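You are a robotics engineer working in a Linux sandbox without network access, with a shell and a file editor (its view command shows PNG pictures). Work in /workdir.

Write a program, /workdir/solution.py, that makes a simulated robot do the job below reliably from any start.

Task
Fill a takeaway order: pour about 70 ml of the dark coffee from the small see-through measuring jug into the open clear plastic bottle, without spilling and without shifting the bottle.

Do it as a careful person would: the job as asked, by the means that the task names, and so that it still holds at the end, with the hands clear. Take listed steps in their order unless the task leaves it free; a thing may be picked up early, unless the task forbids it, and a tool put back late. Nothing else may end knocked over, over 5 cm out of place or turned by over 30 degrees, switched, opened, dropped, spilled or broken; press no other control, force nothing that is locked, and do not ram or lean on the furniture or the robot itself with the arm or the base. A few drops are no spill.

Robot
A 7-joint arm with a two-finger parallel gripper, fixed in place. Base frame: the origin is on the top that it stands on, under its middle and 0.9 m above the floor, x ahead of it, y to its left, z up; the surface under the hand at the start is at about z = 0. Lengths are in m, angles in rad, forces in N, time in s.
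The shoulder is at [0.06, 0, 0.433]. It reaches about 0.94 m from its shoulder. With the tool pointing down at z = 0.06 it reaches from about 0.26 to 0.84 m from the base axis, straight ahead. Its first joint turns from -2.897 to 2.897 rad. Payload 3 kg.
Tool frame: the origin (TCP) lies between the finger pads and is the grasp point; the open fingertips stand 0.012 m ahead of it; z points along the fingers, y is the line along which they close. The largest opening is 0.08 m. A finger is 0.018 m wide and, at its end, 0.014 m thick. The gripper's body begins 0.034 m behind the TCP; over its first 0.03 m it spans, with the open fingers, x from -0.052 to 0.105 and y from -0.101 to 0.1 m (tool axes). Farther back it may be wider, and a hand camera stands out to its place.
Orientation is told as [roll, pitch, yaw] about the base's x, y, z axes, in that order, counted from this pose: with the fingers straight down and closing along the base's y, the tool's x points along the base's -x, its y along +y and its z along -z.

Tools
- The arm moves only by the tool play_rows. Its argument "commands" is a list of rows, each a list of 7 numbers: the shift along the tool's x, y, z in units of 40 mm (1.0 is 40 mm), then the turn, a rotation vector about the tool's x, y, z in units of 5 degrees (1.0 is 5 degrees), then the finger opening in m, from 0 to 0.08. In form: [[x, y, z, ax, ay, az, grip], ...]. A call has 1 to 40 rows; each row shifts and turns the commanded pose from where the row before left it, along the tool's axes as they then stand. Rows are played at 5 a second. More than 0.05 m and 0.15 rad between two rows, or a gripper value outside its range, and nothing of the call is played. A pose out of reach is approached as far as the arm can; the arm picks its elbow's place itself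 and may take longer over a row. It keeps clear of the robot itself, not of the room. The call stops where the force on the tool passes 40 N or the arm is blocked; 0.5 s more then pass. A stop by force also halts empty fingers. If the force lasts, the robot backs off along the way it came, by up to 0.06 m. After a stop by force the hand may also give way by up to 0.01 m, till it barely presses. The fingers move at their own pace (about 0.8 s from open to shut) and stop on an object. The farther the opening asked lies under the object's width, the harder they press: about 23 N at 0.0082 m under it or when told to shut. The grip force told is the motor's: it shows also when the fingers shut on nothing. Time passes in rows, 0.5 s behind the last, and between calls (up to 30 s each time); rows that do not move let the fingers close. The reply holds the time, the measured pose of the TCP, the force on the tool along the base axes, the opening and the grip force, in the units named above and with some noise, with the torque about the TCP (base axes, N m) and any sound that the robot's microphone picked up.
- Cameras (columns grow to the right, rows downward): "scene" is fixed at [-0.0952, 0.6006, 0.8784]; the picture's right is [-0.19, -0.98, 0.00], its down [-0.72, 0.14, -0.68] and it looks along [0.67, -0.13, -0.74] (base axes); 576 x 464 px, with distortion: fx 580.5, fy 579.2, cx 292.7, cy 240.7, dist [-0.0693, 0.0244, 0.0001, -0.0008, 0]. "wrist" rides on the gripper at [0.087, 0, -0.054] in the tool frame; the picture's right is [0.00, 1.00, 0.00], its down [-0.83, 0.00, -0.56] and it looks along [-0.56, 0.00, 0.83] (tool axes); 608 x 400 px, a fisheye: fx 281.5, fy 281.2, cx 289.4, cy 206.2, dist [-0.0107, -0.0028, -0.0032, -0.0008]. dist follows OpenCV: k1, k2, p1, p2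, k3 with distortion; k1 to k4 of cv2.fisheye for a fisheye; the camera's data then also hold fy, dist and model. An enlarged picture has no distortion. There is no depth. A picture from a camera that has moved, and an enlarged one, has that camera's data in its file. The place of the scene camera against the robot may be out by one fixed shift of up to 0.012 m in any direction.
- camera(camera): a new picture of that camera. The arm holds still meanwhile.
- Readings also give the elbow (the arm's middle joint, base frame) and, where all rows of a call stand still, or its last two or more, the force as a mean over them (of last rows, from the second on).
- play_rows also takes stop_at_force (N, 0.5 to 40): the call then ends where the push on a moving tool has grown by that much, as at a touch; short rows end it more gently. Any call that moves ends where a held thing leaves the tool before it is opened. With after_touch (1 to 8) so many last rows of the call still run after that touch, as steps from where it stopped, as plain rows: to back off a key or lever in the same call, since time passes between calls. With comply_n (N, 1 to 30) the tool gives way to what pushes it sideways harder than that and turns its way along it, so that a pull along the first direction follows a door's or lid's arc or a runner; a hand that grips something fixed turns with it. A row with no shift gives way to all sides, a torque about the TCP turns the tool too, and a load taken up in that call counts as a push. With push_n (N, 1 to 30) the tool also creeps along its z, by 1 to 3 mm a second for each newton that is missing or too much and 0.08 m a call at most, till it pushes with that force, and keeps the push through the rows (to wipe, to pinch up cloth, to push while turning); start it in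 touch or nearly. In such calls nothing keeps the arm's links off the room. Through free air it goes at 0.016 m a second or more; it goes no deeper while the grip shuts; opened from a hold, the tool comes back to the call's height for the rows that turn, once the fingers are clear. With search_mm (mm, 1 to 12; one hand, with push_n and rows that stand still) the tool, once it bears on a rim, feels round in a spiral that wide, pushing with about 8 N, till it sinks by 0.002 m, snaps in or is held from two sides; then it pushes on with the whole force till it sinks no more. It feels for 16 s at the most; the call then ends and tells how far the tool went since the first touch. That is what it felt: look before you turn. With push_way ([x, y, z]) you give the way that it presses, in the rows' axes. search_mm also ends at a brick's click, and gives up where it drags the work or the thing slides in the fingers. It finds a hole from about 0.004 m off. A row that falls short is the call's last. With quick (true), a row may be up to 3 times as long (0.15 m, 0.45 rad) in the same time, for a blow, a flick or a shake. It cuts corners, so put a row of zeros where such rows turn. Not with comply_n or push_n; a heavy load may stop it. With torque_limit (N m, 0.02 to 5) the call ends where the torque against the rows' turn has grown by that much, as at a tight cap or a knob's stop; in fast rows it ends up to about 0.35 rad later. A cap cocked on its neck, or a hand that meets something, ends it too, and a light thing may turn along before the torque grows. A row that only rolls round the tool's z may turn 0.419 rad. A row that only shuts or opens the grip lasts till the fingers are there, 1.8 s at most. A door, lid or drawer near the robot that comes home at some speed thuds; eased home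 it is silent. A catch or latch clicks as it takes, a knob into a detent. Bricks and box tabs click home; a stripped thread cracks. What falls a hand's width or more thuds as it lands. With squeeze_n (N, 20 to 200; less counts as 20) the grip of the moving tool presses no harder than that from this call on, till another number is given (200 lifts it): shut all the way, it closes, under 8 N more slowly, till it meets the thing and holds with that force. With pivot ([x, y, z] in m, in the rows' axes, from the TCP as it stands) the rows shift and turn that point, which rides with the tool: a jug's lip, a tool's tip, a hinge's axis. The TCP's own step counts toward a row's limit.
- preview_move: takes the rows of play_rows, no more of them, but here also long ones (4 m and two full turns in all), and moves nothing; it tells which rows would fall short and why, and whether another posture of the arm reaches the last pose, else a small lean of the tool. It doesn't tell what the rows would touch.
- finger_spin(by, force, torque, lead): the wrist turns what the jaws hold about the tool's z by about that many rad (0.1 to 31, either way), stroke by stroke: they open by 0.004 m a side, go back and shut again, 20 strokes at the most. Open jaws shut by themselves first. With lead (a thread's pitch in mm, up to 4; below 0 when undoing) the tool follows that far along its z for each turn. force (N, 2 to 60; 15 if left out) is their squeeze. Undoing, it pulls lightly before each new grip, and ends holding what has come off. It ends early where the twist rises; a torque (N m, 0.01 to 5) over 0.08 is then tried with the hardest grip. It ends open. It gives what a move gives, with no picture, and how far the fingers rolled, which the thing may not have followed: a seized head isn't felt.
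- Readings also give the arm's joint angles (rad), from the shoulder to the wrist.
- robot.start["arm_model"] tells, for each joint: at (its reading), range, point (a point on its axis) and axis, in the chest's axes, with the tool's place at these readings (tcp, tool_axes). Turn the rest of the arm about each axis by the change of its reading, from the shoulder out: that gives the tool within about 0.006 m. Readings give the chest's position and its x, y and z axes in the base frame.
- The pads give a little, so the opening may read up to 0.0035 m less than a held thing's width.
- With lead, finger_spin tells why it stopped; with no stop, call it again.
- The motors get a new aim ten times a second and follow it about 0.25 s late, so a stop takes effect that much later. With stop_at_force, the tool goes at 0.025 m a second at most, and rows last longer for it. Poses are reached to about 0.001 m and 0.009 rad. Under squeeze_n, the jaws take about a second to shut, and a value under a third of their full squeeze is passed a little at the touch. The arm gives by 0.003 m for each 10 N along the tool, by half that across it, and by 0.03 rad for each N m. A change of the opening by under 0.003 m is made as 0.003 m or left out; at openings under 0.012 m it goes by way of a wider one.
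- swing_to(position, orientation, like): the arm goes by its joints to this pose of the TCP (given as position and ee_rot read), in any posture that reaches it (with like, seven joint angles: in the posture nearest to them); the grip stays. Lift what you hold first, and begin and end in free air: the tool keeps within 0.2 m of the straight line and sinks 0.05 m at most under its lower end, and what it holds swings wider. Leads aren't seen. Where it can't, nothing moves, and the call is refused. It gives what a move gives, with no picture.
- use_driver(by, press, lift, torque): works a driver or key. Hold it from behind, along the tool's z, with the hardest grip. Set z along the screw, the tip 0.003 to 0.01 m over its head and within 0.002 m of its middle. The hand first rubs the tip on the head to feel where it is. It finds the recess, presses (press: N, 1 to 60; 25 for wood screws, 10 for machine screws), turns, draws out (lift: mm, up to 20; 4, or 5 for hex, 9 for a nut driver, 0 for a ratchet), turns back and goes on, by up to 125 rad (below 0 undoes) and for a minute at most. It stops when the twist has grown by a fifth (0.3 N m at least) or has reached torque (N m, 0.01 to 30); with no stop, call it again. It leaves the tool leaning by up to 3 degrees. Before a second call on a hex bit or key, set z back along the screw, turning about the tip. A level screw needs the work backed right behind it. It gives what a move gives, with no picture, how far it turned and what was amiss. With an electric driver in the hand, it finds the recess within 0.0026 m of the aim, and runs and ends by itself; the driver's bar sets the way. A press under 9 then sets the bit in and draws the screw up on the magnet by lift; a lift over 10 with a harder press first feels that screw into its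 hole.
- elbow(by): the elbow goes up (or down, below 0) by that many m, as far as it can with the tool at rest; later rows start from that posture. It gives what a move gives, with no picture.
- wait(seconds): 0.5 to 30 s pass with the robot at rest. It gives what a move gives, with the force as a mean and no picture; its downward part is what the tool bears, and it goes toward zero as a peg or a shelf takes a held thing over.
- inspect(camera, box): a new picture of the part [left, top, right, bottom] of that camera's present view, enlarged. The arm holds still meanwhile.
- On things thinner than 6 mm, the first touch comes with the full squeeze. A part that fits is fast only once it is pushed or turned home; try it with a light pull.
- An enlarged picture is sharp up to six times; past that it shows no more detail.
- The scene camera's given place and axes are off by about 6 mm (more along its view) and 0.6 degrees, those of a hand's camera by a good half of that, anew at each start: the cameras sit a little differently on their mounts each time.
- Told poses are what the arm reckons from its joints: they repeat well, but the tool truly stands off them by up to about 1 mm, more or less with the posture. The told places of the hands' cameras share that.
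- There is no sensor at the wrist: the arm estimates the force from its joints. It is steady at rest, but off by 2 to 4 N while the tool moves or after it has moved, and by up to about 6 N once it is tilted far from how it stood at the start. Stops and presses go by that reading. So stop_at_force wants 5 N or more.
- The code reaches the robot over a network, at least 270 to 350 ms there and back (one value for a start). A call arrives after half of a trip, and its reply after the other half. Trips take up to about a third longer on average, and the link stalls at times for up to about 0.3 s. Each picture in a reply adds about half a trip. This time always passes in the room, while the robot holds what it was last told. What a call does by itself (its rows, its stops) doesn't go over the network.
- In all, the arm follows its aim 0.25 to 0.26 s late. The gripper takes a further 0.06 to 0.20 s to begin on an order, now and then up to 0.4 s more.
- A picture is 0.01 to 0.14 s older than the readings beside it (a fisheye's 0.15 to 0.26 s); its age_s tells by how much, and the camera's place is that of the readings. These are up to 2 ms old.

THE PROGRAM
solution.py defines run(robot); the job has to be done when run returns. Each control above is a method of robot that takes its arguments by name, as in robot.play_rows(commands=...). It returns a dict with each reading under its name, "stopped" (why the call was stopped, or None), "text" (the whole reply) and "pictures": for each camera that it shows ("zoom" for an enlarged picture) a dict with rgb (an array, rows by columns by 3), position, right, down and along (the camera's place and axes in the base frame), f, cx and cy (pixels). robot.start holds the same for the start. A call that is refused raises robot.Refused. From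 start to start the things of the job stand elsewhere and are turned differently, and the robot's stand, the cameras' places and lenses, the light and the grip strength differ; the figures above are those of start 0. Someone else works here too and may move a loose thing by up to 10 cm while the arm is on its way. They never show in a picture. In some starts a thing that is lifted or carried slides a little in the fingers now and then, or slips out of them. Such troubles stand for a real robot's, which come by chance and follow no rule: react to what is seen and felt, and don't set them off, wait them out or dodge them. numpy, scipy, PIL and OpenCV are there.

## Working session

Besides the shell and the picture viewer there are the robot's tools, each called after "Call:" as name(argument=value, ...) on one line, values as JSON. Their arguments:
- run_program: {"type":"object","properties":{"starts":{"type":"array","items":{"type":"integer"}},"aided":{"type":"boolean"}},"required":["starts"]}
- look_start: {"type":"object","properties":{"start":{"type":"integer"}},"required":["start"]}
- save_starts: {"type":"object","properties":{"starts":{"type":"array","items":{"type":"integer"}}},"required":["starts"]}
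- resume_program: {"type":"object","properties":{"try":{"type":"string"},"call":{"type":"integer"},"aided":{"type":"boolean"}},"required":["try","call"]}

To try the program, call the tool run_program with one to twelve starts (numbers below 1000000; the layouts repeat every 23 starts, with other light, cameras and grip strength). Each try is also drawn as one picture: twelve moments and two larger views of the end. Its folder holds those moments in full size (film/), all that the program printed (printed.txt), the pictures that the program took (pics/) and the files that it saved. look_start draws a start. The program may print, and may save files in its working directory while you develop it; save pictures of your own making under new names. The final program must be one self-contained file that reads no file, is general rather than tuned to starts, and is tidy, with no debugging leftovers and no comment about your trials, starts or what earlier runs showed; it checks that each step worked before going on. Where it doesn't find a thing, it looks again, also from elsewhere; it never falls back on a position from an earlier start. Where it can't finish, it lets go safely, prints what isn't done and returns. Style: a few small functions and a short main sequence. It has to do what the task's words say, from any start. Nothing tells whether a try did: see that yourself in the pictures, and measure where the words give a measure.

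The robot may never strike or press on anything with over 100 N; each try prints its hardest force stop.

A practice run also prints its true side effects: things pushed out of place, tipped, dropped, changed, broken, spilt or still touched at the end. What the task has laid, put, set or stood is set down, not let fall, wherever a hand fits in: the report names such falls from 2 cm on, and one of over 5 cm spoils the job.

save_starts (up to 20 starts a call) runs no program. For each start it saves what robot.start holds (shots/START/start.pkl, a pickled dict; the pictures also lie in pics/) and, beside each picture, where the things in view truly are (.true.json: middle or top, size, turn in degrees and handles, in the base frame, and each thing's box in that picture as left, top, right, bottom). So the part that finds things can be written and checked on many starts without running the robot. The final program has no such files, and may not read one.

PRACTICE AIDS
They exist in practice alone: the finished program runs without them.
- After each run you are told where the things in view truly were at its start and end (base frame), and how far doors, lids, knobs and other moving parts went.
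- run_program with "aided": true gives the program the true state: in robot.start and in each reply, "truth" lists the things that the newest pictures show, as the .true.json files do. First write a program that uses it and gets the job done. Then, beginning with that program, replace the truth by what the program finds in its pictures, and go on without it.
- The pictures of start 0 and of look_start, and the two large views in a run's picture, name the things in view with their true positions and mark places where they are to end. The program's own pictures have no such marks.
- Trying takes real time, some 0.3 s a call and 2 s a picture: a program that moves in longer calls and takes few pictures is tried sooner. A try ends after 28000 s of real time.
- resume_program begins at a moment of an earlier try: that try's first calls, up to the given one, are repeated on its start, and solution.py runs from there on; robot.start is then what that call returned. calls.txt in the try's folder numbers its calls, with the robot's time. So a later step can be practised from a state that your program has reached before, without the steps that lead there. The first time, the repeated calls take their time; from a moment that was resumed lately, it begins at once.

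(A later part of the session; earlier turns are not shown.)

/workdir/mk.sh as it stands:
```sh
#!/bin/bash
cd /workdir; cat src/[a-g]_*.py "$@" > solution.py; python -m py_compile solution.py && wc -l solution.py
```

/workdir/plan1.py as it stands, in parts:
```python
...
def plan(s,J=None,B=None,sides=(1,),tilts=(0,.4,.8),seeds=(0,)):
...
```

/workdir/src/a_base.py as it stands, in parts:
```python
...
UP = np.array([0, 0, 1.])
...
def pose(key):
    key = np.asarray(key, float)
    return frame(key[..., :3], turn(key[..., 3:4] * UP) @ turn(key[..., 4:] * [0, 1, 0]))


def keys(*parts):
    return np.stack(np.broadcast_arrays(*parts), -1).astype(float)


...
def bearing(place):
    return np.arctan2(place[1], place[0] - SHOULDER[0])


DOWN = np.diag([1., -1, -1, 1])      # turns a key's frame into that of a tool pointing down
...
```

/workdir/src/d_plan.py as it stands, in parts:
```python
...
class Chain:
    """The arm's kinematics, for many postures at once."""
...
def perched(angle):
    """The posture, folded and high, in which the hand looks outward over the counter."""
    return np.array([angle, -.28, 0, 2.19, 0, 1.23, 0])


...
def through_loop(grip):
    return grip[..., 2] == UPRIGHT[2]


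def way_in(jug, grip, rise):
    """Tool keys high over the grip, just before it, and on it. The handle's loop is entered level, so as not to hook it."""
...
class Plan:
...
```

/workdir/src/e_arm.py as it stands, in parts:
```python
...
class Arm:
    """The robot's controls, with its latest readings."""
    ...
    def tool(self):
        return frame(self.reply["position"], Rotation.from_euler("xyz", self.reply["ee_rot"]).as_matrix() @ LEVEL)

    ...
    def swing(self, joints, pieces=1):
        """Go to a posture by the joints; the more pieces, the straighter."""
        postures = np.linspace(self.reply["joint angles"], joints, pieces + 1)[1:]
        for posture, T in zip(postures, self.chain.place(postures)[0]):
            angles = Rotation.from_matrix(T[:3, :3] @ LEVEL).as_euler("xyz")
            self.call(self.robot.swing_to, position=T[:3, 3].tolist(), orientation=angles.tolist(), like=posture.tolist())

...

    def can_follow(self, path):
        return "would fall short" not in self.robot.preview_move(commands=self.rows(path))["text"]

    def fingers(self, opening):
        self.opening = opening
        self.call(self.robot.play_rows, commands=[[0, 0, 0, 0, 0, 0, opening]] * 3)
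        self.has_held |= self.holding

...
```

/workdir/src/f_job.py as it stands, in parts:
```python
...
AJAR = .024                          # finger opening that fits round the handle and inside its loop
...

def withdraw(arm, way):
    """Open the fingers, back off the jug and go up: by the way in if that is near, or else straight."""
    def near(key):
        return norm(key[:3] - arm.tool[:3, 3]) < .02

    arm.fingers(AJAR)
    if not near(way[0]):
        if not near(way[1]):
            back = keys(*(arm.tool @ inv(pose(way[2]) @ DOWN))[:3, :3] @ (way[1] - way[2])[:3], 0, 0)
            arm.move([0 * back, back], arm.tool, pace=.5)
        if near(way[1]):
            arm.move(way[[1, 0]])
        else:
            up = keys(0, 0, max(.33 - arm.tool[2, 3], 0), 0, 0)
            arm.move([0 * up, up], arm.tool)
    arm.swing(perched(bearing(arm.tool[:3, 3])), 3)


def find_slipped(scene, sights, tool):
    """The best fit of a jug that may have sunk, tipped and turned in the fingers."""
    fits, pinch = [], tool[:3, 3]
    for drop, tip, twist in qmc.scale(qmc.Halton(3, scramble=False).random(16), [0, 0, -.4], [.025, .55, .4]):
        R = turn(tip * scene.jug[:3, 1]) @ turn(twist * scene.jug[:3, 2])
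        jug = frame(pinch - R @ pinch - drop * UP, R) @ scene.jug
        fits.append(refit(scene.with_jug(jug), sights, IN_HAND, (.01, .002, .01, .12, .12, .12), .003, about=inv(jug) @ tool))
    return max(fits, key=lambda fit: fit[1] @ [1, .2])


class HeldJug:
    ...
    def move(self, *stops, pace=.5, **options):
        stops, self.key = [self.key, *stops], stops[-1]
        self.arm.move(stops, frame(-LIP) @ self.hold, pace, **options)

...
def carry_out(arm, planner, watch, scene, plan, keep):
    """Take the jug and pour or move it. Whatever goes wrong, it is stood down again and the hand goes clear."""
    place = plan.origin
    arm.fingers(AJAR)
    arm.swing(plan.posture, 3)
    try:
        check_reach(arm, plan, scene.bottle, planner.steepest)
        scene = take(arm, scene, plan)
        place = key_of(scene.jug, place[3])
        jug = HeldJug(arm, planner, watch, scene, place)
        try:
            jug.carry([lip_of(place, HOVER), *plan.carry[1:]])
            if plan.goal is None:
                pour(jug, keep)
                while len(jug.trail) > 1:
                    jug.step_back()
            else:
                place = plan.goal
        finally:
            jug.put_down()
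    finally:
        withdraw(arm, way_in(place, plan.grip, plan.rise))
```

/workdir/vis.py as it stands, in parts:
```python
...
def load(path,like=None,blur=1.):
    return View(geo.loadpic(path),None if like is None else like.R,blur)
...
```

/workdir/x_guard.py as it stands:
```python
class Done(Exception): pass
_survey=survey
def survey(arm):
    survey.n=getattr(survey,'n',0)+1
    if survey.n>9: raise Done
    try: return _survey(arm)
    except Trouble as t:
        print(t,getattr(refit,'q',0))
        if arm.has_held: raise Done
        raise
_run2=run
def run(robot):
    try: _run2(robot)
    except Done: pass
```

View /workdir/viz/a.png

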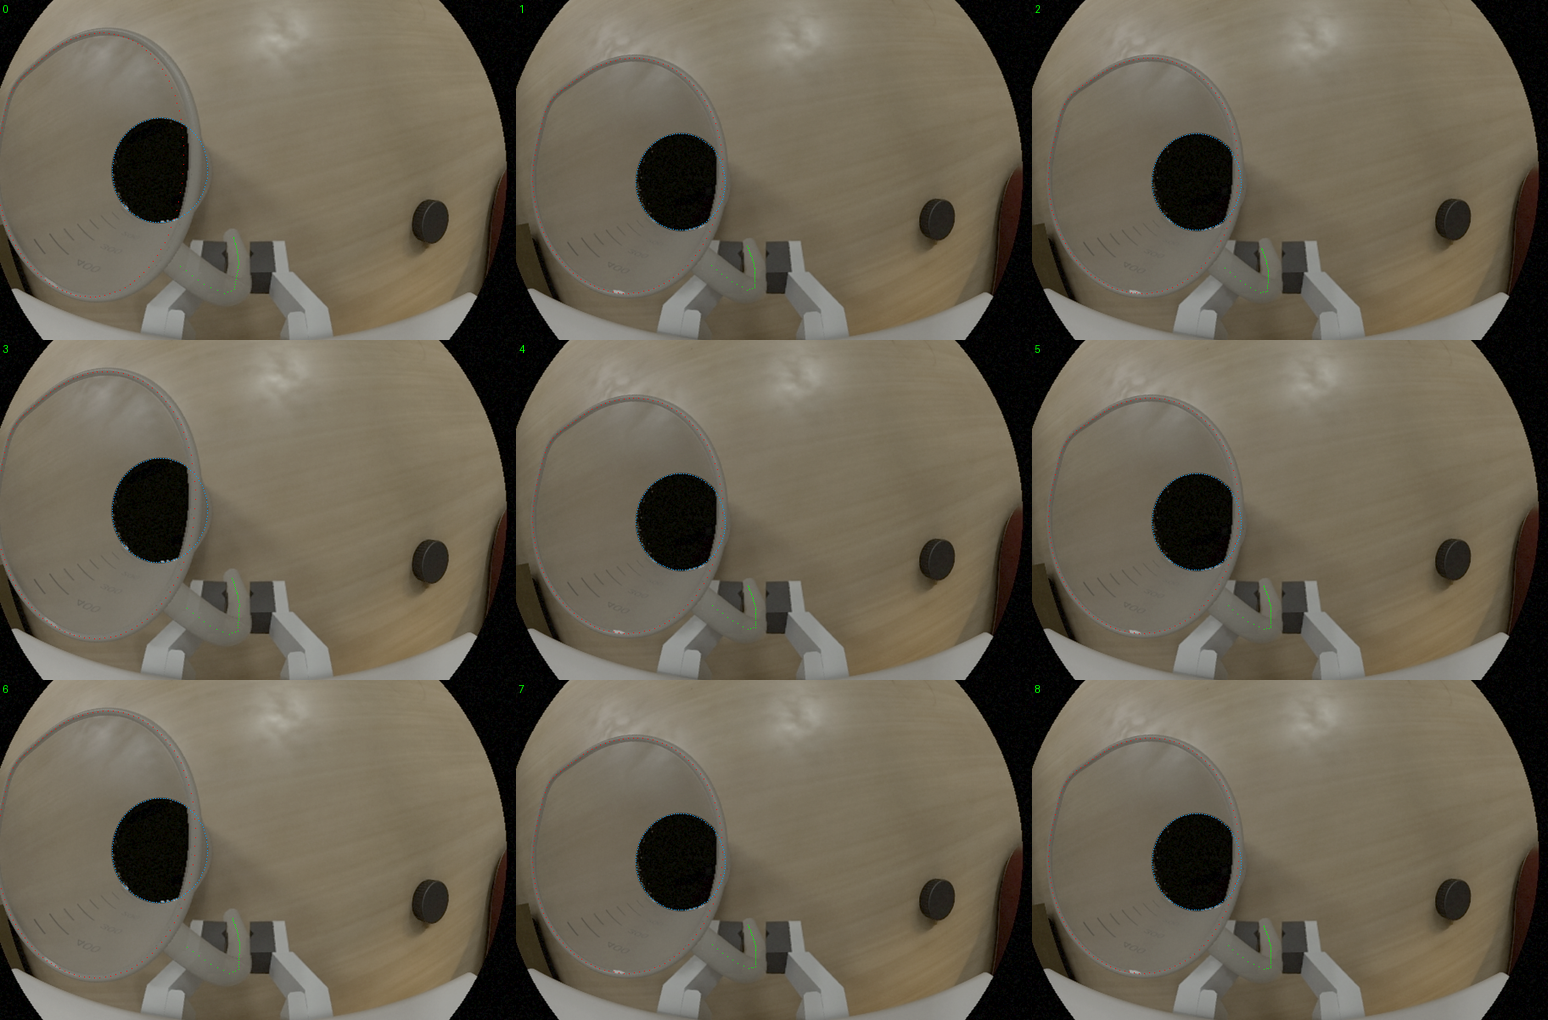

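```bash
cd /workdir; sed -n 33,44p runs/032_start229/calls.txt | cut -c1-150; python - <<'E'
import pickle
L=pickle.load(open('/workdir/runs/032_start229/log.pkl','rb')); p=[e[1] for e in L if e[0]=='plan'][0]; st=L[0][1]
open('/workdir/x_out.py','w').write(f'''
def run(robot):
    arm=Arm.__new__(Arm); arm.robot,arm.reply,arm.opening,arm.has_held=robot,robot.start,0,True
    arm.chain=Chain({ {k:st[k] for k in ("arm_model","chest position")} !r})
    call=arm.call
    def spy(c,**k):
        call(c,**k); print(arm.reply['position'],[(t['centre'],t['yaw'],t['tilt']) for t in robot.camera(camera='wrist')['truth'] if 'jug' in t['name']])
    arm.call=spy
    withdraw(arm,way_in(np.array({p["origin"].tolist()}),np.array({p["grip"].tolist()}),{float(p["rise"])}))
''')
E
./mk.sh x_out.py
```

```text
33 84.0 s camera
34 86.5 s play_rows
35 88.2 s play_rows
36 88.5 s camera
37 90.6 s play_rows
38 90.9 s camera
39 97.1 s play_rows
40 99.0 s play_rows
41 101.7 s play_rows
42 104.0 s play_rows
43 105.5 s swing_to
44 107.0 s swing_to
1011 solution.py
```

Call:
resume_program(try="032_start229", call=39, aided=true)

```text
start 229: the program ran to its end; ended at 112 s after 12 calls; force stops 0; side effects: jug tipped; jug is still touched; picture: runs/033_start229/film.png
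truly, at the start (base frame, m): measuring jug middle [0.201, 0.541, 0.061], turned 36.0 degrees; takeaway bottle middle [0.594, 0.58, 0.084], turned 95.0 degrees
truly, at the end (base frame, m): measuring jug middle [0.234, 0.434, 0.447], turned 108.0 degrees; takeaway bottle middle [0.594, 0.58, 0.084], turned 95.0 degrees; waffle iron lid middle [0.361, 0.132, 0.227], turned to -0.0 degrees (shut 0.0, open 86.0)
truly, parts that move: waffle iron lid turns from 0 (shut) to 86 (open) degrees: -0 at the start, -0 to -0 on the way, -0 at the end; blender speed dial turns from 0 (shut) to 120 (open) degrees: 0 at the start, 0 to 0 on the way, 0 at the end; waffle heat dial turns from 0 (shut) to 210 (open) degrees: 0 at the start, 0 to 0 on the way, 0 at the end; blender hood turns from 0 (shut) to 98 (open) degrees: -0 at the start, -0 to -0 on the way, -0 at the end; frothing disc turns from 0 (shut) to 360 (open) degrees: 0 at the start, 0 to 0 on the way, 0 at the end; pulse key slides from 0 (shut) to 2 (open) mm: -0 at the start, -0 to -0 on the way, -0 at the end
[0.2481, 0.5651, 0.0991] [([0.21, 0.528, 0.062], 35.0, 1)]
[0.2772, 0.5576, 0.0973] [([0.232, 0.528, 0.061], 26.0, 0)]
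[0.2725, 0.5645, 0.1978] [([0.242, 0.539, 0.152], 24.0, 20)]
[0.2507, 0.5448, 0.3157] [([0.243, 0.521, 0.261], 51.0, 36)]
[0.234, 0.5005, 0.4166] [([0.242, 0.484, 0.36], 84.0, 44)]
[0.2257, 0.4392, 0.502] [([0.234, 0.418, 0.447], 101.0, 36)]
```

```bash
cd /workdir; python - <<'E'
def sub(f,a,b):
    s=open(f).read(); assert s.count(a)==1,(f,a,s.count(a)); open(f,'w').write(s.replace(a,b))
s=open('src/f_job.py').read()
i=s.index('def withdraw'); j=s.index('def find_slipped')
s=s[:i]+'''def withdraw(arm, place, plan):
    """Open the fingers, back off the jug and go up: by the way in if that is near, or else straight."""
    def near(key):
        return norm(key[:3] - arm.tool[:3, 3]) < .02

    top, before, on = way_in(place, plan.grip, plan.rise)
    arm.fingers(AJAR)
    if not near(top) and not near(before):
        if through_loop(plan.grip):         # a jug that has sunk in the fingers would stay hooked on
            arm.shift(np.clip(on[2] - arm.tool[2, 3], -.03, 0) * UP, pace=.3)
        arm.shift((arm.tool @ inv(pose(on) @ DOWN))[:3, :3] @ (before - on)[:3], pace=.5)
    if near(before):
        arm.move([before, top])
    elif not near(top):
        arm.shift(max(.33 - arm.tool[2, 3], 0) * UP)
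    arm.swing(perched(bearing(arm.tool[:3, 3])), 3)


'''+s[j:]
open('src/f_job.py','w').write(s)
sub('src/f_job.py','withdraw(arm, way_in(place, plan.grip, plan.rise))','withdraw(arm, place, plan)')
sub('src/e_arm.py','''    def can_follow(''','''    def shift(self, by, pace=1):
        self.move([np.zeros(5), keys(*by, 0, 0)], self.tool, pace)

    def can_follow(''')
import pickle
L=pickle.load(open('/workdir/runs/032_start229/log.pkl','rb')); p=[e[1] for e in L if e[0]=='plan'][0]
s=open('x_out.py').read(); s=s[:s.index('    withdraw(')]+f'''    withdraw(arm,np.array({p["origin"].tolist()}),Plan(0,0,0,np.array({p["grip"].tolist()}),{float(p["rise"])},0,0,0))
'''
open('x_out.py','w').write(s)
E
./mk.sh x_out.py
```

```text
1014 solution.py
```

Call:
resume_program(try="032_start229", call=39, aided=true)

```text
start 229: the program ran to its end; ended at 114 s after 14 calls; force stops 0; side effects: none; picture: runs/034_start229/film.png
truly, at the start (base frame, m): measuring jug middle [0.201, 0.541, 0.061], turned 36.0 degrees; takeaway bottle middle [0.594, 0.58, 0.084], turned 95.0 degrees
truly, at the end (base frame, m): measuring jug middle [0.21, 0.528, 0.061], turned 35.0 degrees; takeaway bottle middle [0.594, 0.58, 0.084], turned 95.0 degrees; waffle iron lid middle [0.361, 0.132, 0.227], turned to -0.0 degrees (shut 0.0, open 86.0)
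truly, parts that move: waffle heat dial turns from 0 (shut) to 210 (open) degrees: 0 at the start, 0 to 0 on the way, 0 at the end; waffle iron lid turns from 0 (shut) to 86 (open) degrees: -0 at the start, -0 to -0 on the way, -0 at the end; blender hood turns from 0 (shut) to 98 (open) degrees: -0 at the start, -0 to -0 on the way, -0 at the end; blender speed dial turns from 0 (shut) to 120 (open) degrees: 0 at the start, 0 to 0 on the way, 0 at the end
[0.2481, 0.5651, 0.0991] [([0.21, 0.528, 0.062], 35.0, 1)]
[0.2479, 0.565, 0.0868] [([0.21, 0.528, 0.061], 35.0, 0)]
[0.2767, 0.5579, 0.0856] [([0.21, 0.528, 0.061], 35.0, 0)]
[0.2729, 0.5638, 0.1982] [([0.21, 0.528, 0.061], 35.0, 0)]
[0.2502, 0.5434, 0.3145] [([0.21, 0.528, 0.061], 35.0, 0)]
[0.2344, 0.4993, 0.4169] [([0.21, 0.528, 0.061], 35.0, 0)]
[0.2262, 0.4395, 0.5023] [([0.21, 0.528, 0.061], 35.0, 0)]
```

```bash
cd /workdir; ./mk.sh x_log.py x_guard.py
```

```text
1068 solution.py
```

Call:
run_program(starts=[229,221,227], aided=true)

```text
start 229: the program ran to its end; ended at 691 s after 350 calls; force stops 0; side effects: none; picture: runs/035_start229/film.png
truly, at the start (base frame, m): measuring jug middle [0.201, 0.541, 0.061], turned 36.0 degrees; takeaway bottle middle [0.594, 0.58, 0.084], turned 95.0 degrees
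truly, at the end (base frame, m): measuring jug middle [0.201, 0.54, 0.061], turned 37.0 degrees; takeaway bottle middle [0.594, 0.58, 0.084], turned 95.0 degrees
truly, parts that move: waffle iron lid turns from 0 (shut) to 86 (open) degrees: -0 at the start, -0 to -0 on the way, -0 at the end; blender hood turns from 0 (shut) to 98 (open) degrees: -0 at the start, -0 to -0 on the way, -0 at the end; blender speed dial turns from 0 (shut) to 120 (open) degrees: 0 at the start, 0 to 0 on the way, 0 at the end; frothing disc turns from 0 (shut) to 360 (open) degrees: 0 at the start, 0 to 0 on the way, 0 at the end; waffle heat dial turns from 0 (shut) to 210 (open) degrees: 0 at the start, 0 to 0 on the way, 0 at the end; drive coupling turns from 0 (shut) to 360 (open) degrees: 0 at the start, 0 to 0 on the way, 0 at the end
t45 move  [  0. -11.] s21 m35 ml 94
t162 pour  [ 36. -72.] s-28 m3 ml 95
t378 move  [  0. -27.] s21 m35 ml 28
Looking again, since the jug has slipped in the fingers.
t484 move  [ 0. -0.] s21 m35 ml 29
Looking again, since the jug has slipped in the fingers.
t581 move  [ 0. -0.] s21 m35 ml 28
Poured about 66 ml; the jug is back in its place.

start 221: the program ran to its end; ended at 227 s after 126 calls; force stops 0; side effects: none; picture: runs/035_start221/film.png
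truly, at the start (base frame, m): measuring jug middle [0.172, 0.568, 0.061], turned -116.0 degrees; takeaway bottle middle [0.441, 0.714, 0.084], turned -90.0 degrees; pastry brush middle [0.587, 0.193, 0.319], turned 12.0 degrees; steel dish middle [0.552, 0.152, 0.3], turned -90.0 degrees; butter lump middle [0.547, 0.129, 0.31], turned -90.0 degrees; waffle iron lid middle [0.361, 0.132, 0.227], turned to -0.0 degrees (shut 0.0, open 86.0); waffle iron middle [0.392, 0.132, 0.14], turned -90.0 degrees
truly, at the end (base frame, m): measuring jug middle [0.171, 0.572, 0.061], turned -115.0 degrees; takeaway bottle middle [0.441, 0.714, 0.084], turned -90.0 degrees
truly, parts that move: waffle iron lid turns from 0 (shut) to 86 (open) degrees: -0 at the start, -0 to -0 on the way, -0 at the end; blender hood turns from 0 (shut) to 98 (open) degrees: -0 at the start, -0 to -0 on the way, -0 at the end; waffle heat dial turns from 0 (shut) to 210 (open) degrees: 0 at the start, 0 to 0 on the way, 0 at the end; blender speed dial turns from 0 (shut) to 120 (open) degrees: 0 at the start, 0 to 0 on the way, 0 at the end; drive coupling turns from 0 (shut) to 360 (open) degrees: 0 at the start, 0 to 0 on the way, 0 at the end; frothing disc turns from 0 (shut) to 360 (open) degrees: 0 at the start, 0 to 0 on the way, 0 at the end; pulse key slides from 0 (shut) to 2 (open) mm: -0 at the start, -0 to -0 on the way, -0 at the end
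t42 pour  [-45. -35.] s-7 m22 ml 90
Poured about 75 ml; the jug is back in its place.

start 227: the program ran to its end; ended at 465 s after 235 calls; force stops 0; side effects: none; picture: runs/035_start227/film.png
truly, at the start (base frame, m): measuring jug middle [0.174, 0.49, 0.061], turned -61.0 degrees; takeaway bottle middle [0.194, 0.802, 0.084], turned 21.0 degrees; waffle iron lid middle [0.361, 0.182, 0.227], turned to -0.0 degrees (shut 0.0, open 86.0); pastry brush middle [0.587, 0.243, 0.319], turned 12.0 degrees; steel dish middle [0.552, 0.202, 0.3], turned -90.0 degrees; butter lump middle [0.547, 0.179, 0.31], turned -90.0 degrees; waffle heat dial middle [0.182, 0.281, 0.064], turned to 0.0 degrees (shut 0.0, open 210.0)
truly, at the end (base frame, m): measuring jug middle [0.177, 0.486, 0.061], turned -65.0 degrees; takeaway bottle middle [0.194, 0.802, 0.084], turned 21.0 degrees; waffle iron lid middle [0.361, 0.182, 0.227], turned to -0.0 degrees (shut 0.0, open 86.0)
truly, parts that move: waffle iron lid turns from 0 (shut) to 86 (open) degrees: -0 at the start, -0 to -0 on the way, -0 at the end; waffle heat dial turns from 0 (shut) to 210 (open) degrees: 0 at the start, 0 to 0 on the way, 0 at the end; blender hood turns from 0 (shut) to 98 (open) degrees: -0 at the start, -0 to -0 on the way, -0 at the end; blender speed dial turns from 0 (shut) to 120 (open) degrees: 0 at the start, 0 to 0 on the way, 0 at the end
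t38 move rim [-234.   -7.] s16 m35 ml 108
t168 pour  [ 20. -38.] s11 m35 ml 108
t345 move rim [32. -7.] s15 m35 ml 44
Poured about 65 ml; the jug is back in its place.
```

```bash
cd /workdir; cat v_bot.py; python showlog.py runs/035_start221 | cut -c1-150; python showlog.py runs/035_start229 | cut -c1-150
```

```text
from lib import *
def bottle_pics(d):
    L=pickle.load(open(d+'/log.pkl','rb')); V=all_views(d)
    held=[o for o in V if 'key' in o]
    k=max(held,key=lambda o:o['key'][4])['key'] if held else np.zeros(5)
    last=[o for o in V if len(o.get('parts',[]))==8]
    o=last[-1]; sc=o['scene']; i=V.index(o)
    zs=[p for p in V[:i+1] if 'zoom' in p['file']][-4:]
    return sc,k,zs,last[0]['scene']
def level_in_bottle(v,sc):
    # near-side wall, brightness against height
    a=np.arctan2(*(v.place-sc.bottle)[1::-1])+np.linspace(-.7,.7,21); z=np.arange(-.005,.07,.0005)
    P=sc.bottle+keys(.03*np.cos(a),.03*np.sin(a),z[:,None])
    return z,np.nanmean(v.sample(v.pixels(P,sc.mount)),1)
if __name__=='__main__':
    ims=[];lab=[]
    for d in sys.argv[1:]:
        sc,k,zs,s0=bottle_pics(d)
        for o,half in ((zs[1],.1),(zs[3],.06)):
            v=vw(o); im=(255*(v.picture['rgb']/255.)**.55).astype(np.uint8).copy()
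            top=sc.bottle+BOTTLE_HEIGHT*UP
            p=v.pixels(np.array([top-.04*outward(k[3]),top-.022*outward(k[3])]),sc.mount).astype(int); cv2.arrowedLine(im,tuple(map(int,p[0])),tuple(map(int,p[1])),(255,0,0),1)
            if half>.08:
                a=np.arctan2(*(v.place-sc.bottle)[1::-1])
                for ml in (0,60,70,80):
                    for s in (-1.2,1.2):
                        u=v.pixels(sc.bottle+keys(.03*np.cos(a+s),.03*np.sin(a+s),.004+ml/2620),sc.mount); cv2.circle(im,tuple(map(int,u)),1,(0,255,0) if ml==70 else (255,255,0),-1)
            c=v.pixels(sc.bottle+(.09 if half>.08 else .14)*UP,sc.mount); r=int(v.picture['f']*half/norm(v.place-top))
            ims.append(cv2.resize(cv2.getRectSubPix(im,(2*r,2*r),tuple(map(float,c))),(480,480))); lab.append('%s %.0f->%.0f'%(d[5:],s0.ml,sc.ml))
    mont(ims,'viz/a.png',4 if len(ims)>2 else 2,scale=1 if len(ims)<=8 else .8,labels=lab)
     neck q0.69 [447.9 702.3]
PLAN [-45. -35.] goal None lift 0.03
     way m35
#40 t84.7 tilt 0.0/0.4/1 ml 89.1 q0.72 0.93 [-0.2 -0.1 -0.8] [ 1.1 -0.5  3.1] w9.6 dJ [0. 0. 1.]     neck q0.70 [447.9 702.3]     way m35
#43 t87.6 tilt 0.0/0.2/1 ml 88.7 q0.72 0.93 [ 0.1 -0.3 -0.9] [ 1.  -0.4  3. ] w9.6 dJ [1. 1. 1.]     neck q0.70 [447.9 702.3]     way m35
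#46 t93.6 tilt 15.3/15.5/16 ml 89.3 q0.72 0.91 [ 0.1 -0.2 -0.2] [ 0.9 -0.4  2.4] w9.6 dJ [-0.  1.  0.]     neck q0.70 [447.9 702.3]     way m20
#49 t100.5 tilt 25.4/25.4/26 ml 89.8 q0.72 0.92 [ 0.2 -0.5 -1.1] [ 0.7 -0.7  3. ] w9.6 dJ [-1.  1.  0.]     neck q0.70 [447.9 702.3]     way m24
#52 t104.1 tilt 28.9/28.6/29 ml 89.7 q0.68 0.92 [ 0.3 -0.9 -0.7] [ 0.9 -0.7  2.9] w9.6 dJ [-1.  0. -0.]     neck q0.69 [447.9 702.3]     way m22
#55 t108.5 tilt 45.0/45.3/46 ml 88.6 q0.67 0.92 [ 0.3 -1.1  0. ] [ 1.3 -0.6  2.6] w9.6 dJ [-1.  0. -1.]     neck q0.69 [447.9 702.3]
#58 t115.0 tilt 67.0/67.0/67 ml 79.6 q0.69 0.87 [ 0.3 -1.1  0. ] [ 1.3 -0.6  2.6] w9.6 dJ [-2.  0. -2.]
#60 t117.6 tilt 68.3/68.2/69 ml 79.1 q0.69 0.89 [ 0.3 -1.1  0. ] [ 1.3 -0.6  2.6] w9.6 dJ [-2.  0. -2.]
#62 t120.2 tilt 69.6/69.5/70 ml 78.9 q0.69 0.82 [ 0.3 -1.1  0. ] [ 1.3 -0.6  2.6] w9.6 dJ [-1.  0. -2.]
#64 t122.8 tilt 70.9/70.9/71 ml 69.7 q0.69 0.85 [ 0.3 -1.1  0. ] [ 1.3 -0.6  2.6] w9.6 dJ [-2. -1. -2.]
#66 t125.5 tilt 72.2/72.5/73 ml 57.2 q0.69 0.81 [ 0.3 -1.1  0. ] [ 1.3 -0.6  2.6] w9.6 dJ [-1.  0. -1.]
#68 t128.2 tilt 73.5/73.3/74 ml 50.6 q0.69 0.86 [ 0.3 -1.1  0. ] [ 1.3 -0.6  2.6] w9.6 dJ [-1. -0. -2.]
#70 t130.9 tilt 74.8/74.7/75 ml 45.5 q0.69 0.77 [ 0.3 -1.1  0. ] [ 1.3 -0.6  2.6] w9.6 dJ [-1. -1. -1.]
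#72 t133.5 tilt 76.1/76.3/77 ml 35.8 q0.69 0.83 [ 0.3 -1.1  0. ] [ 1.3 -0.6  2.6] w9.6 dJ [-1. -0. -1.]
#74 t136.2 tilt 77.4/77.5/78 ml 28.4 q0.69 0.79 [ 0.3 -1.1  0. ] [ 1.3 -0.6  2.6] w9.3 dJ [-2.  0. -2.]
#76 t138.6 tilt 78.4/78.2/79 ml 21.3 q0.69 0.86 [ 0.3 -1.1  0. ] [ 1.3 -0.6  2.6] w9.3 dJ [-0. -1. -2.]
#78 t140.8 tilt 79.1/79.1/79 ml 17.2 q0.69 0.84 [ 0.3 -1.1  0. ] [ 1.3 -0.6  2.6] w9.3 dJ [-1.  0. -2.]
#80 t143.0 tilt 79.8/79.8/80 ml 14.4 q0.69 0.79 [ 0.3 -1.1  0. ] [ 1.3 -0.6  2.6] w9.3 dJ [-1. -1. -2.]
#82 t145.2 tilt 80.5/80.9/81 ml 10.6 q0.69 0.88 [ 0.3 -1.1  0. ] [ 1.3 -0.6  2.6] w9.3 dJ [-0. -0. -1.]
#84 t150.8 tilt 45.0/44.7/45 ml 9.0 q0.68 0.94 [-0.1 -1.  -1.1] [ 0.4 -0.2  3.2] w9.3 dJ [-1.  0. -0.]
#87 t157.0 tilt 25.4/25.8/26 ml 13.0 q0.72 0.91 [ 0.2 -1.3 -1.5] [ 0.1 -0.5  3.4] w9.3 dJ [-2.  0.  1.]
#89 t163.4 tilt 15.3/15.2/16 ml 12.6 q0.70 0.87 [-0.9 -1.4 -1. ] [ 0.2 -0.2  3.5] w9.3 dJ [-1.  0.  0.]
#91 t168.9 tilt 0.0/0.7/1 ml 10.7 q0.72 0.92 [-0.5 -1.3 -0.8] [ 0.3 -0.6  3.8] w9.3 dJ [-0.  1.  1.]
#93 t171.3 tilt 0.0/0.5/0 ml 11.0 q0.72 0.92 [-1.1 -1.2 -0.9] [ 0.1 -0.7  4. ] w9.3 dJ [-1.  1.  0.]     way m35     neck q0.69 [447.9 702.3]
     neck q0.60 [594.9 578.9]
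PLAN [  0.  -10.9] goal [ 0.3  0.5  0.  -1.1  0. ] lift 0.02
     way m35
#38 t91.7 tilt 0.0/0.3/0 ml 95.4 q0.63 0.93 [-0.   0.   0.8] [0.3 0.3 0.6] w9.6 dJ [-0. -1. -1.]     neck q0.57 [594.9 578.9]     way m35
#41 t94.5 tilt 0.0/0.1/0 ml 95.2 q0.63 0.93 [ 0.1 -0.   0.8] [0.3 0.2 0.4] w9.6 dJ [-1. -0. -1.]     neck q0.58 [594.9 578.9]     way m35
#44 t101.0 tilt 0.0/0.2/0 ml 95.6 q0.63 0.93 [0.4 0.  0.5] [-0.1  0.1  0.3] w9.6 dJ [ 0. -2. -0.]     neck q0.58 [594.9 578.9]     way m35
#47 t107.6 tilt 0.0/0.1/0 ml 95.5 q0.61 0.94 [0.5 0.  0.7] [-0.1  0.2  0.7] w9.6 dJ [ 1. -1. -1.]     neck q0.53 [594.9 578.9]     way m35
#50 t110.4 tilt 0.0/0.2/0 ml 95.4 q0.62 0.94 [0.8 0.  0.3] [-0.   0.   0.7] w9.6 dJ [ 1. -1. -0.]     neck q0.51 [595.  578.9]     way m35     neck q0
PLAN [ 36.  -71.6] goal None lift 0.02
     way m35
#94 t207.2 tilt 0.0/0.3/0 ml 95.8 q0.69 0.53 [-1.3 -0.  -2.9] [ 1.1  0.  -1.8] w9.2 dJ [ 1. -1.  0.]     neck q0.49 [594.9 578.9]     way m35
#97 t210.1 tilt 0.0/0.1/0 ml 96.5 q0.69 0.52 [-0.8 -0.  -3. ] [ 1.1 -0.1 -1.8] w9.2 dJ [ 0. -1. -0.]     neck q0.49 [594.9 578.9]     way m35
#100 t214.7 tilt 0.4/1.0/1 ml 98.0 q0.68 0.53 [-0.5 -0.  -3.6] [ 0.9 -0.3 -1.5] w9.2 dJ [ 0. -1.  1.]     neck q0.49 [594.9 578.9]     way m4
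#103 t219.9 tilt 0.0/0.5/0 ml 96.9 q0.69 0.53 [-1.2 -0.1 -2.9] [ 0.6 -0.2 -1.7] w9.2 dJ [ 1. -0.  0.]     neck q0.48 [594.9 579. ]     way m4
#106 t225.7 tilt 19.9/20.3/20 ml 97.4 q0.66 0.56 [-0.2 -0.1 -3.8] [ 1.  -0.8 -1.3] w9.2 dJ [ 1. -0.  1.]     neck q0.51 [595.  578.9]     way m3
#109 t231.1 tilt 45.0/44.7/45 ml 96.0 q0.58 0.55 [-0.8 -0.1 -3.8] [ 1.  -0.6 -1.5] w9.2 dJ [ 0. -0.  1.]
#111 t236.9 tilt 66.2/66.6/66 ml 81.1 q0.59 0.61 [-0.8 -0.1 -3.8] [ 1.  -0.6 -1.5] w9.2 dJ [ 0. -1.  1.]
#113 t239.5 tilt 67.5/68.4/67 ml 73.8 q0.59 0.52 [ 1.  -0.4 -4.5] [ 1.3 -2.  -1.9] w9.2 dJ [ 1. -1.  1.]
#115 t242.2 tilt 68.8/68.6/68 ml 73.3 q0.59 0.57 [ 1.  -0.4 -4.5] [ 1.3 -2.  -1.9] w9.2 dJ [ 1. -1.  1.]
#117 t244.9 tilt 70.1/70.1/69 ml 72.5 q0.59 0.52 [ 1.  -0.4 -4.5] [ 1.3 -2.  -1.9] w9.2 dJ [ 1. -2.  2.]
#119 t247.8 tilt 71.4/71.7/71 ml 67.2 q0.59 0.59 [ 1.  -0.4 -4.5] [ 1.3 -2.  -1.9] w9.2 dJ [ 1. -1.  1.]
#121 t250.5 tilt 72.7/72.7/72 ml 56.9 q0.60 0.47 [ 1.  -0.4 -4.5] [ 1.3 -2.  -1.9] w9.2 dJ [ 1. -1.  2.]
#123 t253.2 tilt 74.0/74.0/73 ml 52.1 q0.59 0.52 [ 1.  -0.4 -4.5] [ 1.3 -2.  -1.9] w9.2 dJ [ 1. -1.  2.]
#125 t256.0 tilt 75.3/75.1/74 ml 39.8 q0.58 0.58 [ 1.  -0.4 -4.5] [ 1.3 -2.  -1.9] w9.2 dJ [ 1. -1.  1.]
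#127 t258.7 tilt 76.6/76.8/76 ml 30.9 q0.60 0.61 [ 1.  -0.4 -4.5] [ 1.3 -2.  -1.9] w9.2 dJ [ 1. -1.  1.]
#129 t261.3 tilt 77.5/77.4/76 ml 24.9 q0.59 0.46 [ 1.  -0.4 -4.5] [ 1.3 -2.  -1.9] w9.2 dJ [ 1. -1.  1.]
#131 t263.6 tilt 78.2/78.2/77 ml 18.7 q0.59 0.42 [ 1.  -0.4 -4.5] [ 1.3 -2.  -1.9] w9.2 dJ [ 1. -1.  1.]
#133 t265.9 tilt 78.9/79.0/78 ml 14.9 q0.59 0.49 [ 1.  -0.4 -4.5] [ 1.3 -2.  -1.9] w9.2 dJ [ 1. -1.  1.]
#135 t271.5 tilt 45.0/43.7/44 ml 27.7 q0.59 0.51 [-0.5 -0.2 -3.3] [ 0.4 -0.7 -1.7] w9.2 dJ [ 0. -1.  0.]
#137 t279.1 tilt 75.0/76.1/75 ml 16.8 q0.59 0.64 [ 0.8 -0.5 -4.5] [ 0.9 -2.3 -1.8] w9.2 dJ [ 1. -1.  2.]
#139 t281.7 tilt 75.7/76.1/75 ml 18.0 q0.60 0.52 [ 0.8 -0.5 -4.5] [ 0.9 -2.3 -1.8] w9.2 dJ [ 2. -1.  2.]
#141 t284.0 tilt 76.4/76.1/75 ml 16.9 q0.60 0.58 [ 0.8 -0.5 -4.5] [ 0.9 -2.3 -1.8] w9.2 dJ [ 1. -1.  1.]
#143 t286.3 tilt 77.1/77.1/76 ml 16.6 q0.60 0.56 [ 0.8 -0.5 -4.5] [ 0.9 -2.3 -1.8] w9.2 dJ [ 1. -1.  1.]
#145 t288.6 tilt 77.8/77.6/77 ml 16.0 q0.60 0.56 [ 0.8 -0.5 -4.5] [ 0.9 -2.3 -1.8] w9.2 dJ [ 2. -1.  1.]
#147 t291.0 tilt 78.5/78.5/77 ml 16.5 q0.60 0.46 [ 0.8 -0.5 -4.5] [ 0.9 -2.3 -1.8] w9.2 dJ [ 1. -1.  2.]
#149 t293.3 tilt 79.2/79.5/78 ml 15.3 q0.60 0.53 [ 0.8 -0.5 -4.5] [ 0.9 -2.3 -1.8] w9.2 dJ [ 1. -2.  1.]
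#151 t295.6 tilt 79.9/79.8/79 ml 13.7 q0.60 0.50 [ 0.8 -0.5 -4.5] [ 0.9 -2.3 -1.8] w9.2 dJ [ 1. -1.  1.]
#153 t301.1 tilt 45.0/44.0/44 ml 22.9 q0.60 0.50 [-1.  -0.4 -2.7] [ 0.2 -0.9 -1.8] w9.2 dJ [ 1. -1.  0.]
#156 t310.2 tilt 0.0/0.4/1 ml 26.1 q0.68 0.30 [-1.1 -0.4 -2.4] [-0.  -1.  -1.7] w9.2 dJ [ 1. -1.  0.]
#158 t314.8 tilt 0.4/0.3/1 ml 22.7 q0.73 0.33 [-1.3 -0.3 -1.8] [-0.1 -1.1 -1.9] w9.2 dJ [ 1. -1. -0.]
#160 t319.1 tilt 0.0/0.2/1 ml 23.2 q0.68 0.36 [-1.3 -0.2 -1.9] [ 0.1 -1.3 -2.1] w9.2 dJ [ 1. -2. -0.]
#162 t321.3 tilt 0.0/0.1/1 ml 23.9 q0.68 0.35 [-1.2 -0.1 -2.4] [ 0.2 -1.4 -2.1] w9.2 dJ [ 0. -1.  0.]     way m35     neck q0.58 [594.9 579. ]
PLAN [  0.  -27.2] goal [ 0.2  0.5  0.  -2.5  0. ] lift 0.02
     way m35
#208 t415.1 tilt 0.0/0.5/0 ml 26.4 q0.69 0.94 [ 0.6 -0.   0.7] [0.2 0.4 0.4] w9.6 dJ [ 1. -2.  0.]     neck q0.43 [594.8 579. ]     way m35
#211 t417.9 tilt 0.0/0.2/0 ml 26.3 q0.69 0.94 [ 0.6 -0.   0.6] [0.1 0.3 0.5] w9.6 dJ [ 1. -2. -0.]     neck q0.43 [594.8 578.9]     way m35
#214 t424.3 tilt 0.0/2.0/2 ml 22.5 q0.70 0.93 [-16.5  -0.2  10.5] [ 1.5 -1.7  0.3] w9.2 dJ [ 1. -1. -1.]     way m35     neck q0.57 [594.9 578.9]
PLAN [ 0. -0.] goal [ 0.2  0.5  0.  -2.5  0. ] lift 0.02
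     way m35
#259 t519.3 tilt 0.0/0.1/0 ml 26.2 q0.64 0.93 [-5.3 -0.  12.7] [ 0.1  0.  -0.7] w9.2 dJ [ 1. -1. -0.]     way m35     neck q0.58 [594.9 579. ]
PLAN [ 0. -0.] goal [ 0.2  0.5  0.  -2.5  0. ] lift 0.02
     way m35
#304 t614.4 tilt 0.0/0.3/0 ml 28.8 q0.54 0.93 [ 0.9 -0.   0.1] [-0.4 -0.1 -0.1] w9.6 dJ [ 0. -2. -0.]     neck q0.43 [594.8 578.9]     way m35
#307 t617.1 tilt 0.0/0.3/0 ml 28.4 q0.55 0.94 [0.7 0.  0.2] [-0.3 -0.1  0.2] w9.6 dJ [ 1. -2. -0.]     neck q0.43 [594.8 579. ]     way m35
#310 t625.0 tilt 0.0/0.7/0 ml 28.2 q0.55 0.94 [-0.3  0.   0.6] [-0.3  0.6  0.3] w9.6 dJ [ 0. -1. -1.]     neck q0.44 [594.8 578.9]     way m35
#313 t629.8 tilt 0.0/0.4/1 ml 27.6 q0.57 0.94 [-0.4  0.   0.3] [0.2 0.5 0.6] w9.6 dJ [-1. -1.  1.]     neck q0.44 [594.8 578.9]     way m35
#316 t632.6 tilt 0.0/0.5/0 ml 27.7 q0.56 0.94 [-0.8  0.   0.5] [0.2 0.7 0.4] w9.6 dJ [ 0. -1.  0.]     neck q0.44 [594.8 579. ]     way m35     neck q
```

View /workdir/runs/035_start221/film.png

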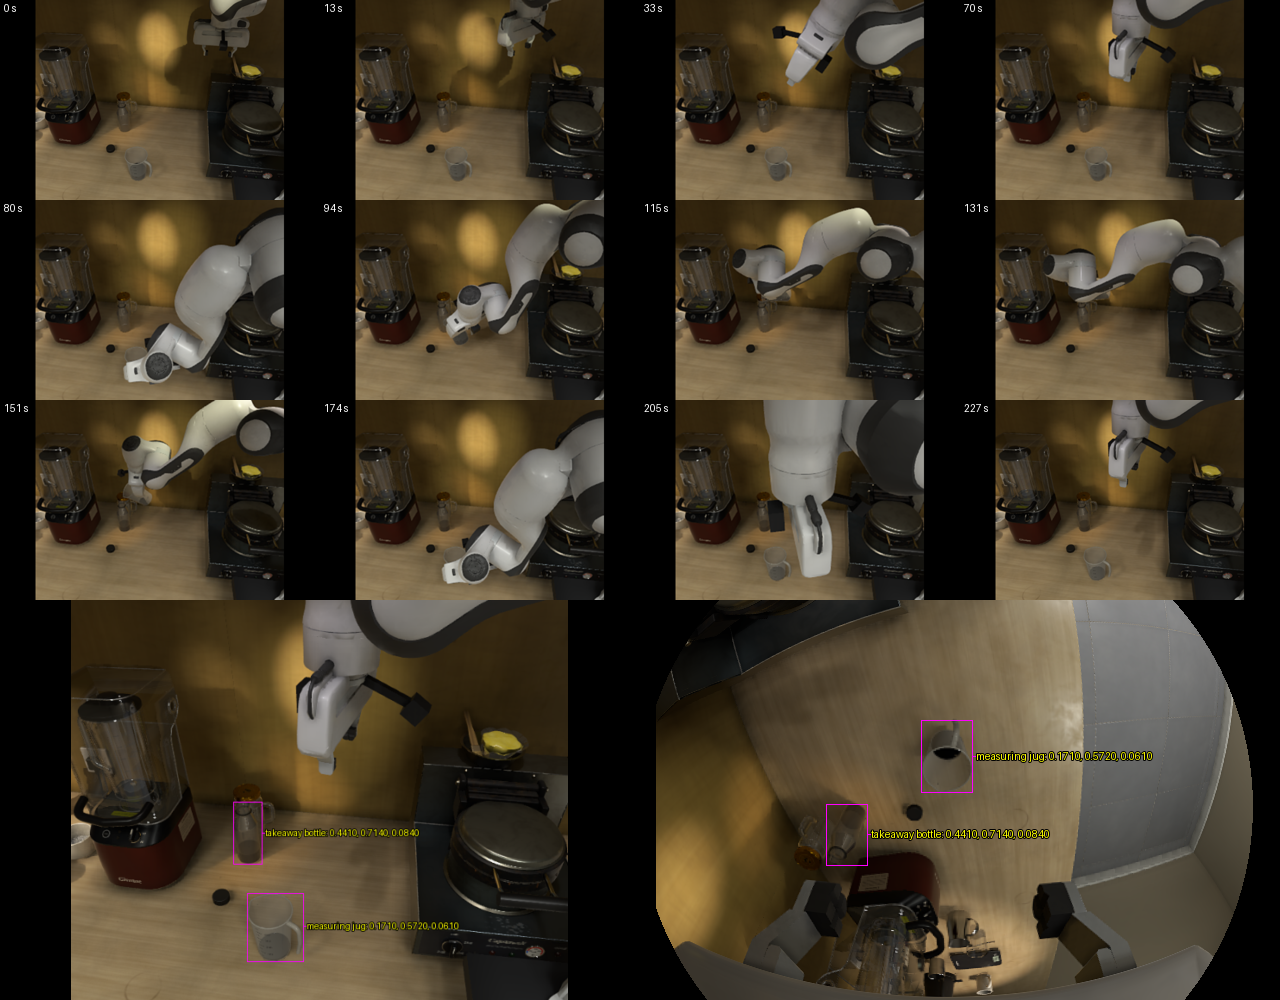

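```bash
cd /workdir; python v_bot.py runs/035_start221 runs/035_start229 runs/035_start227 runs/032_start226
```

```text
(no output)
```

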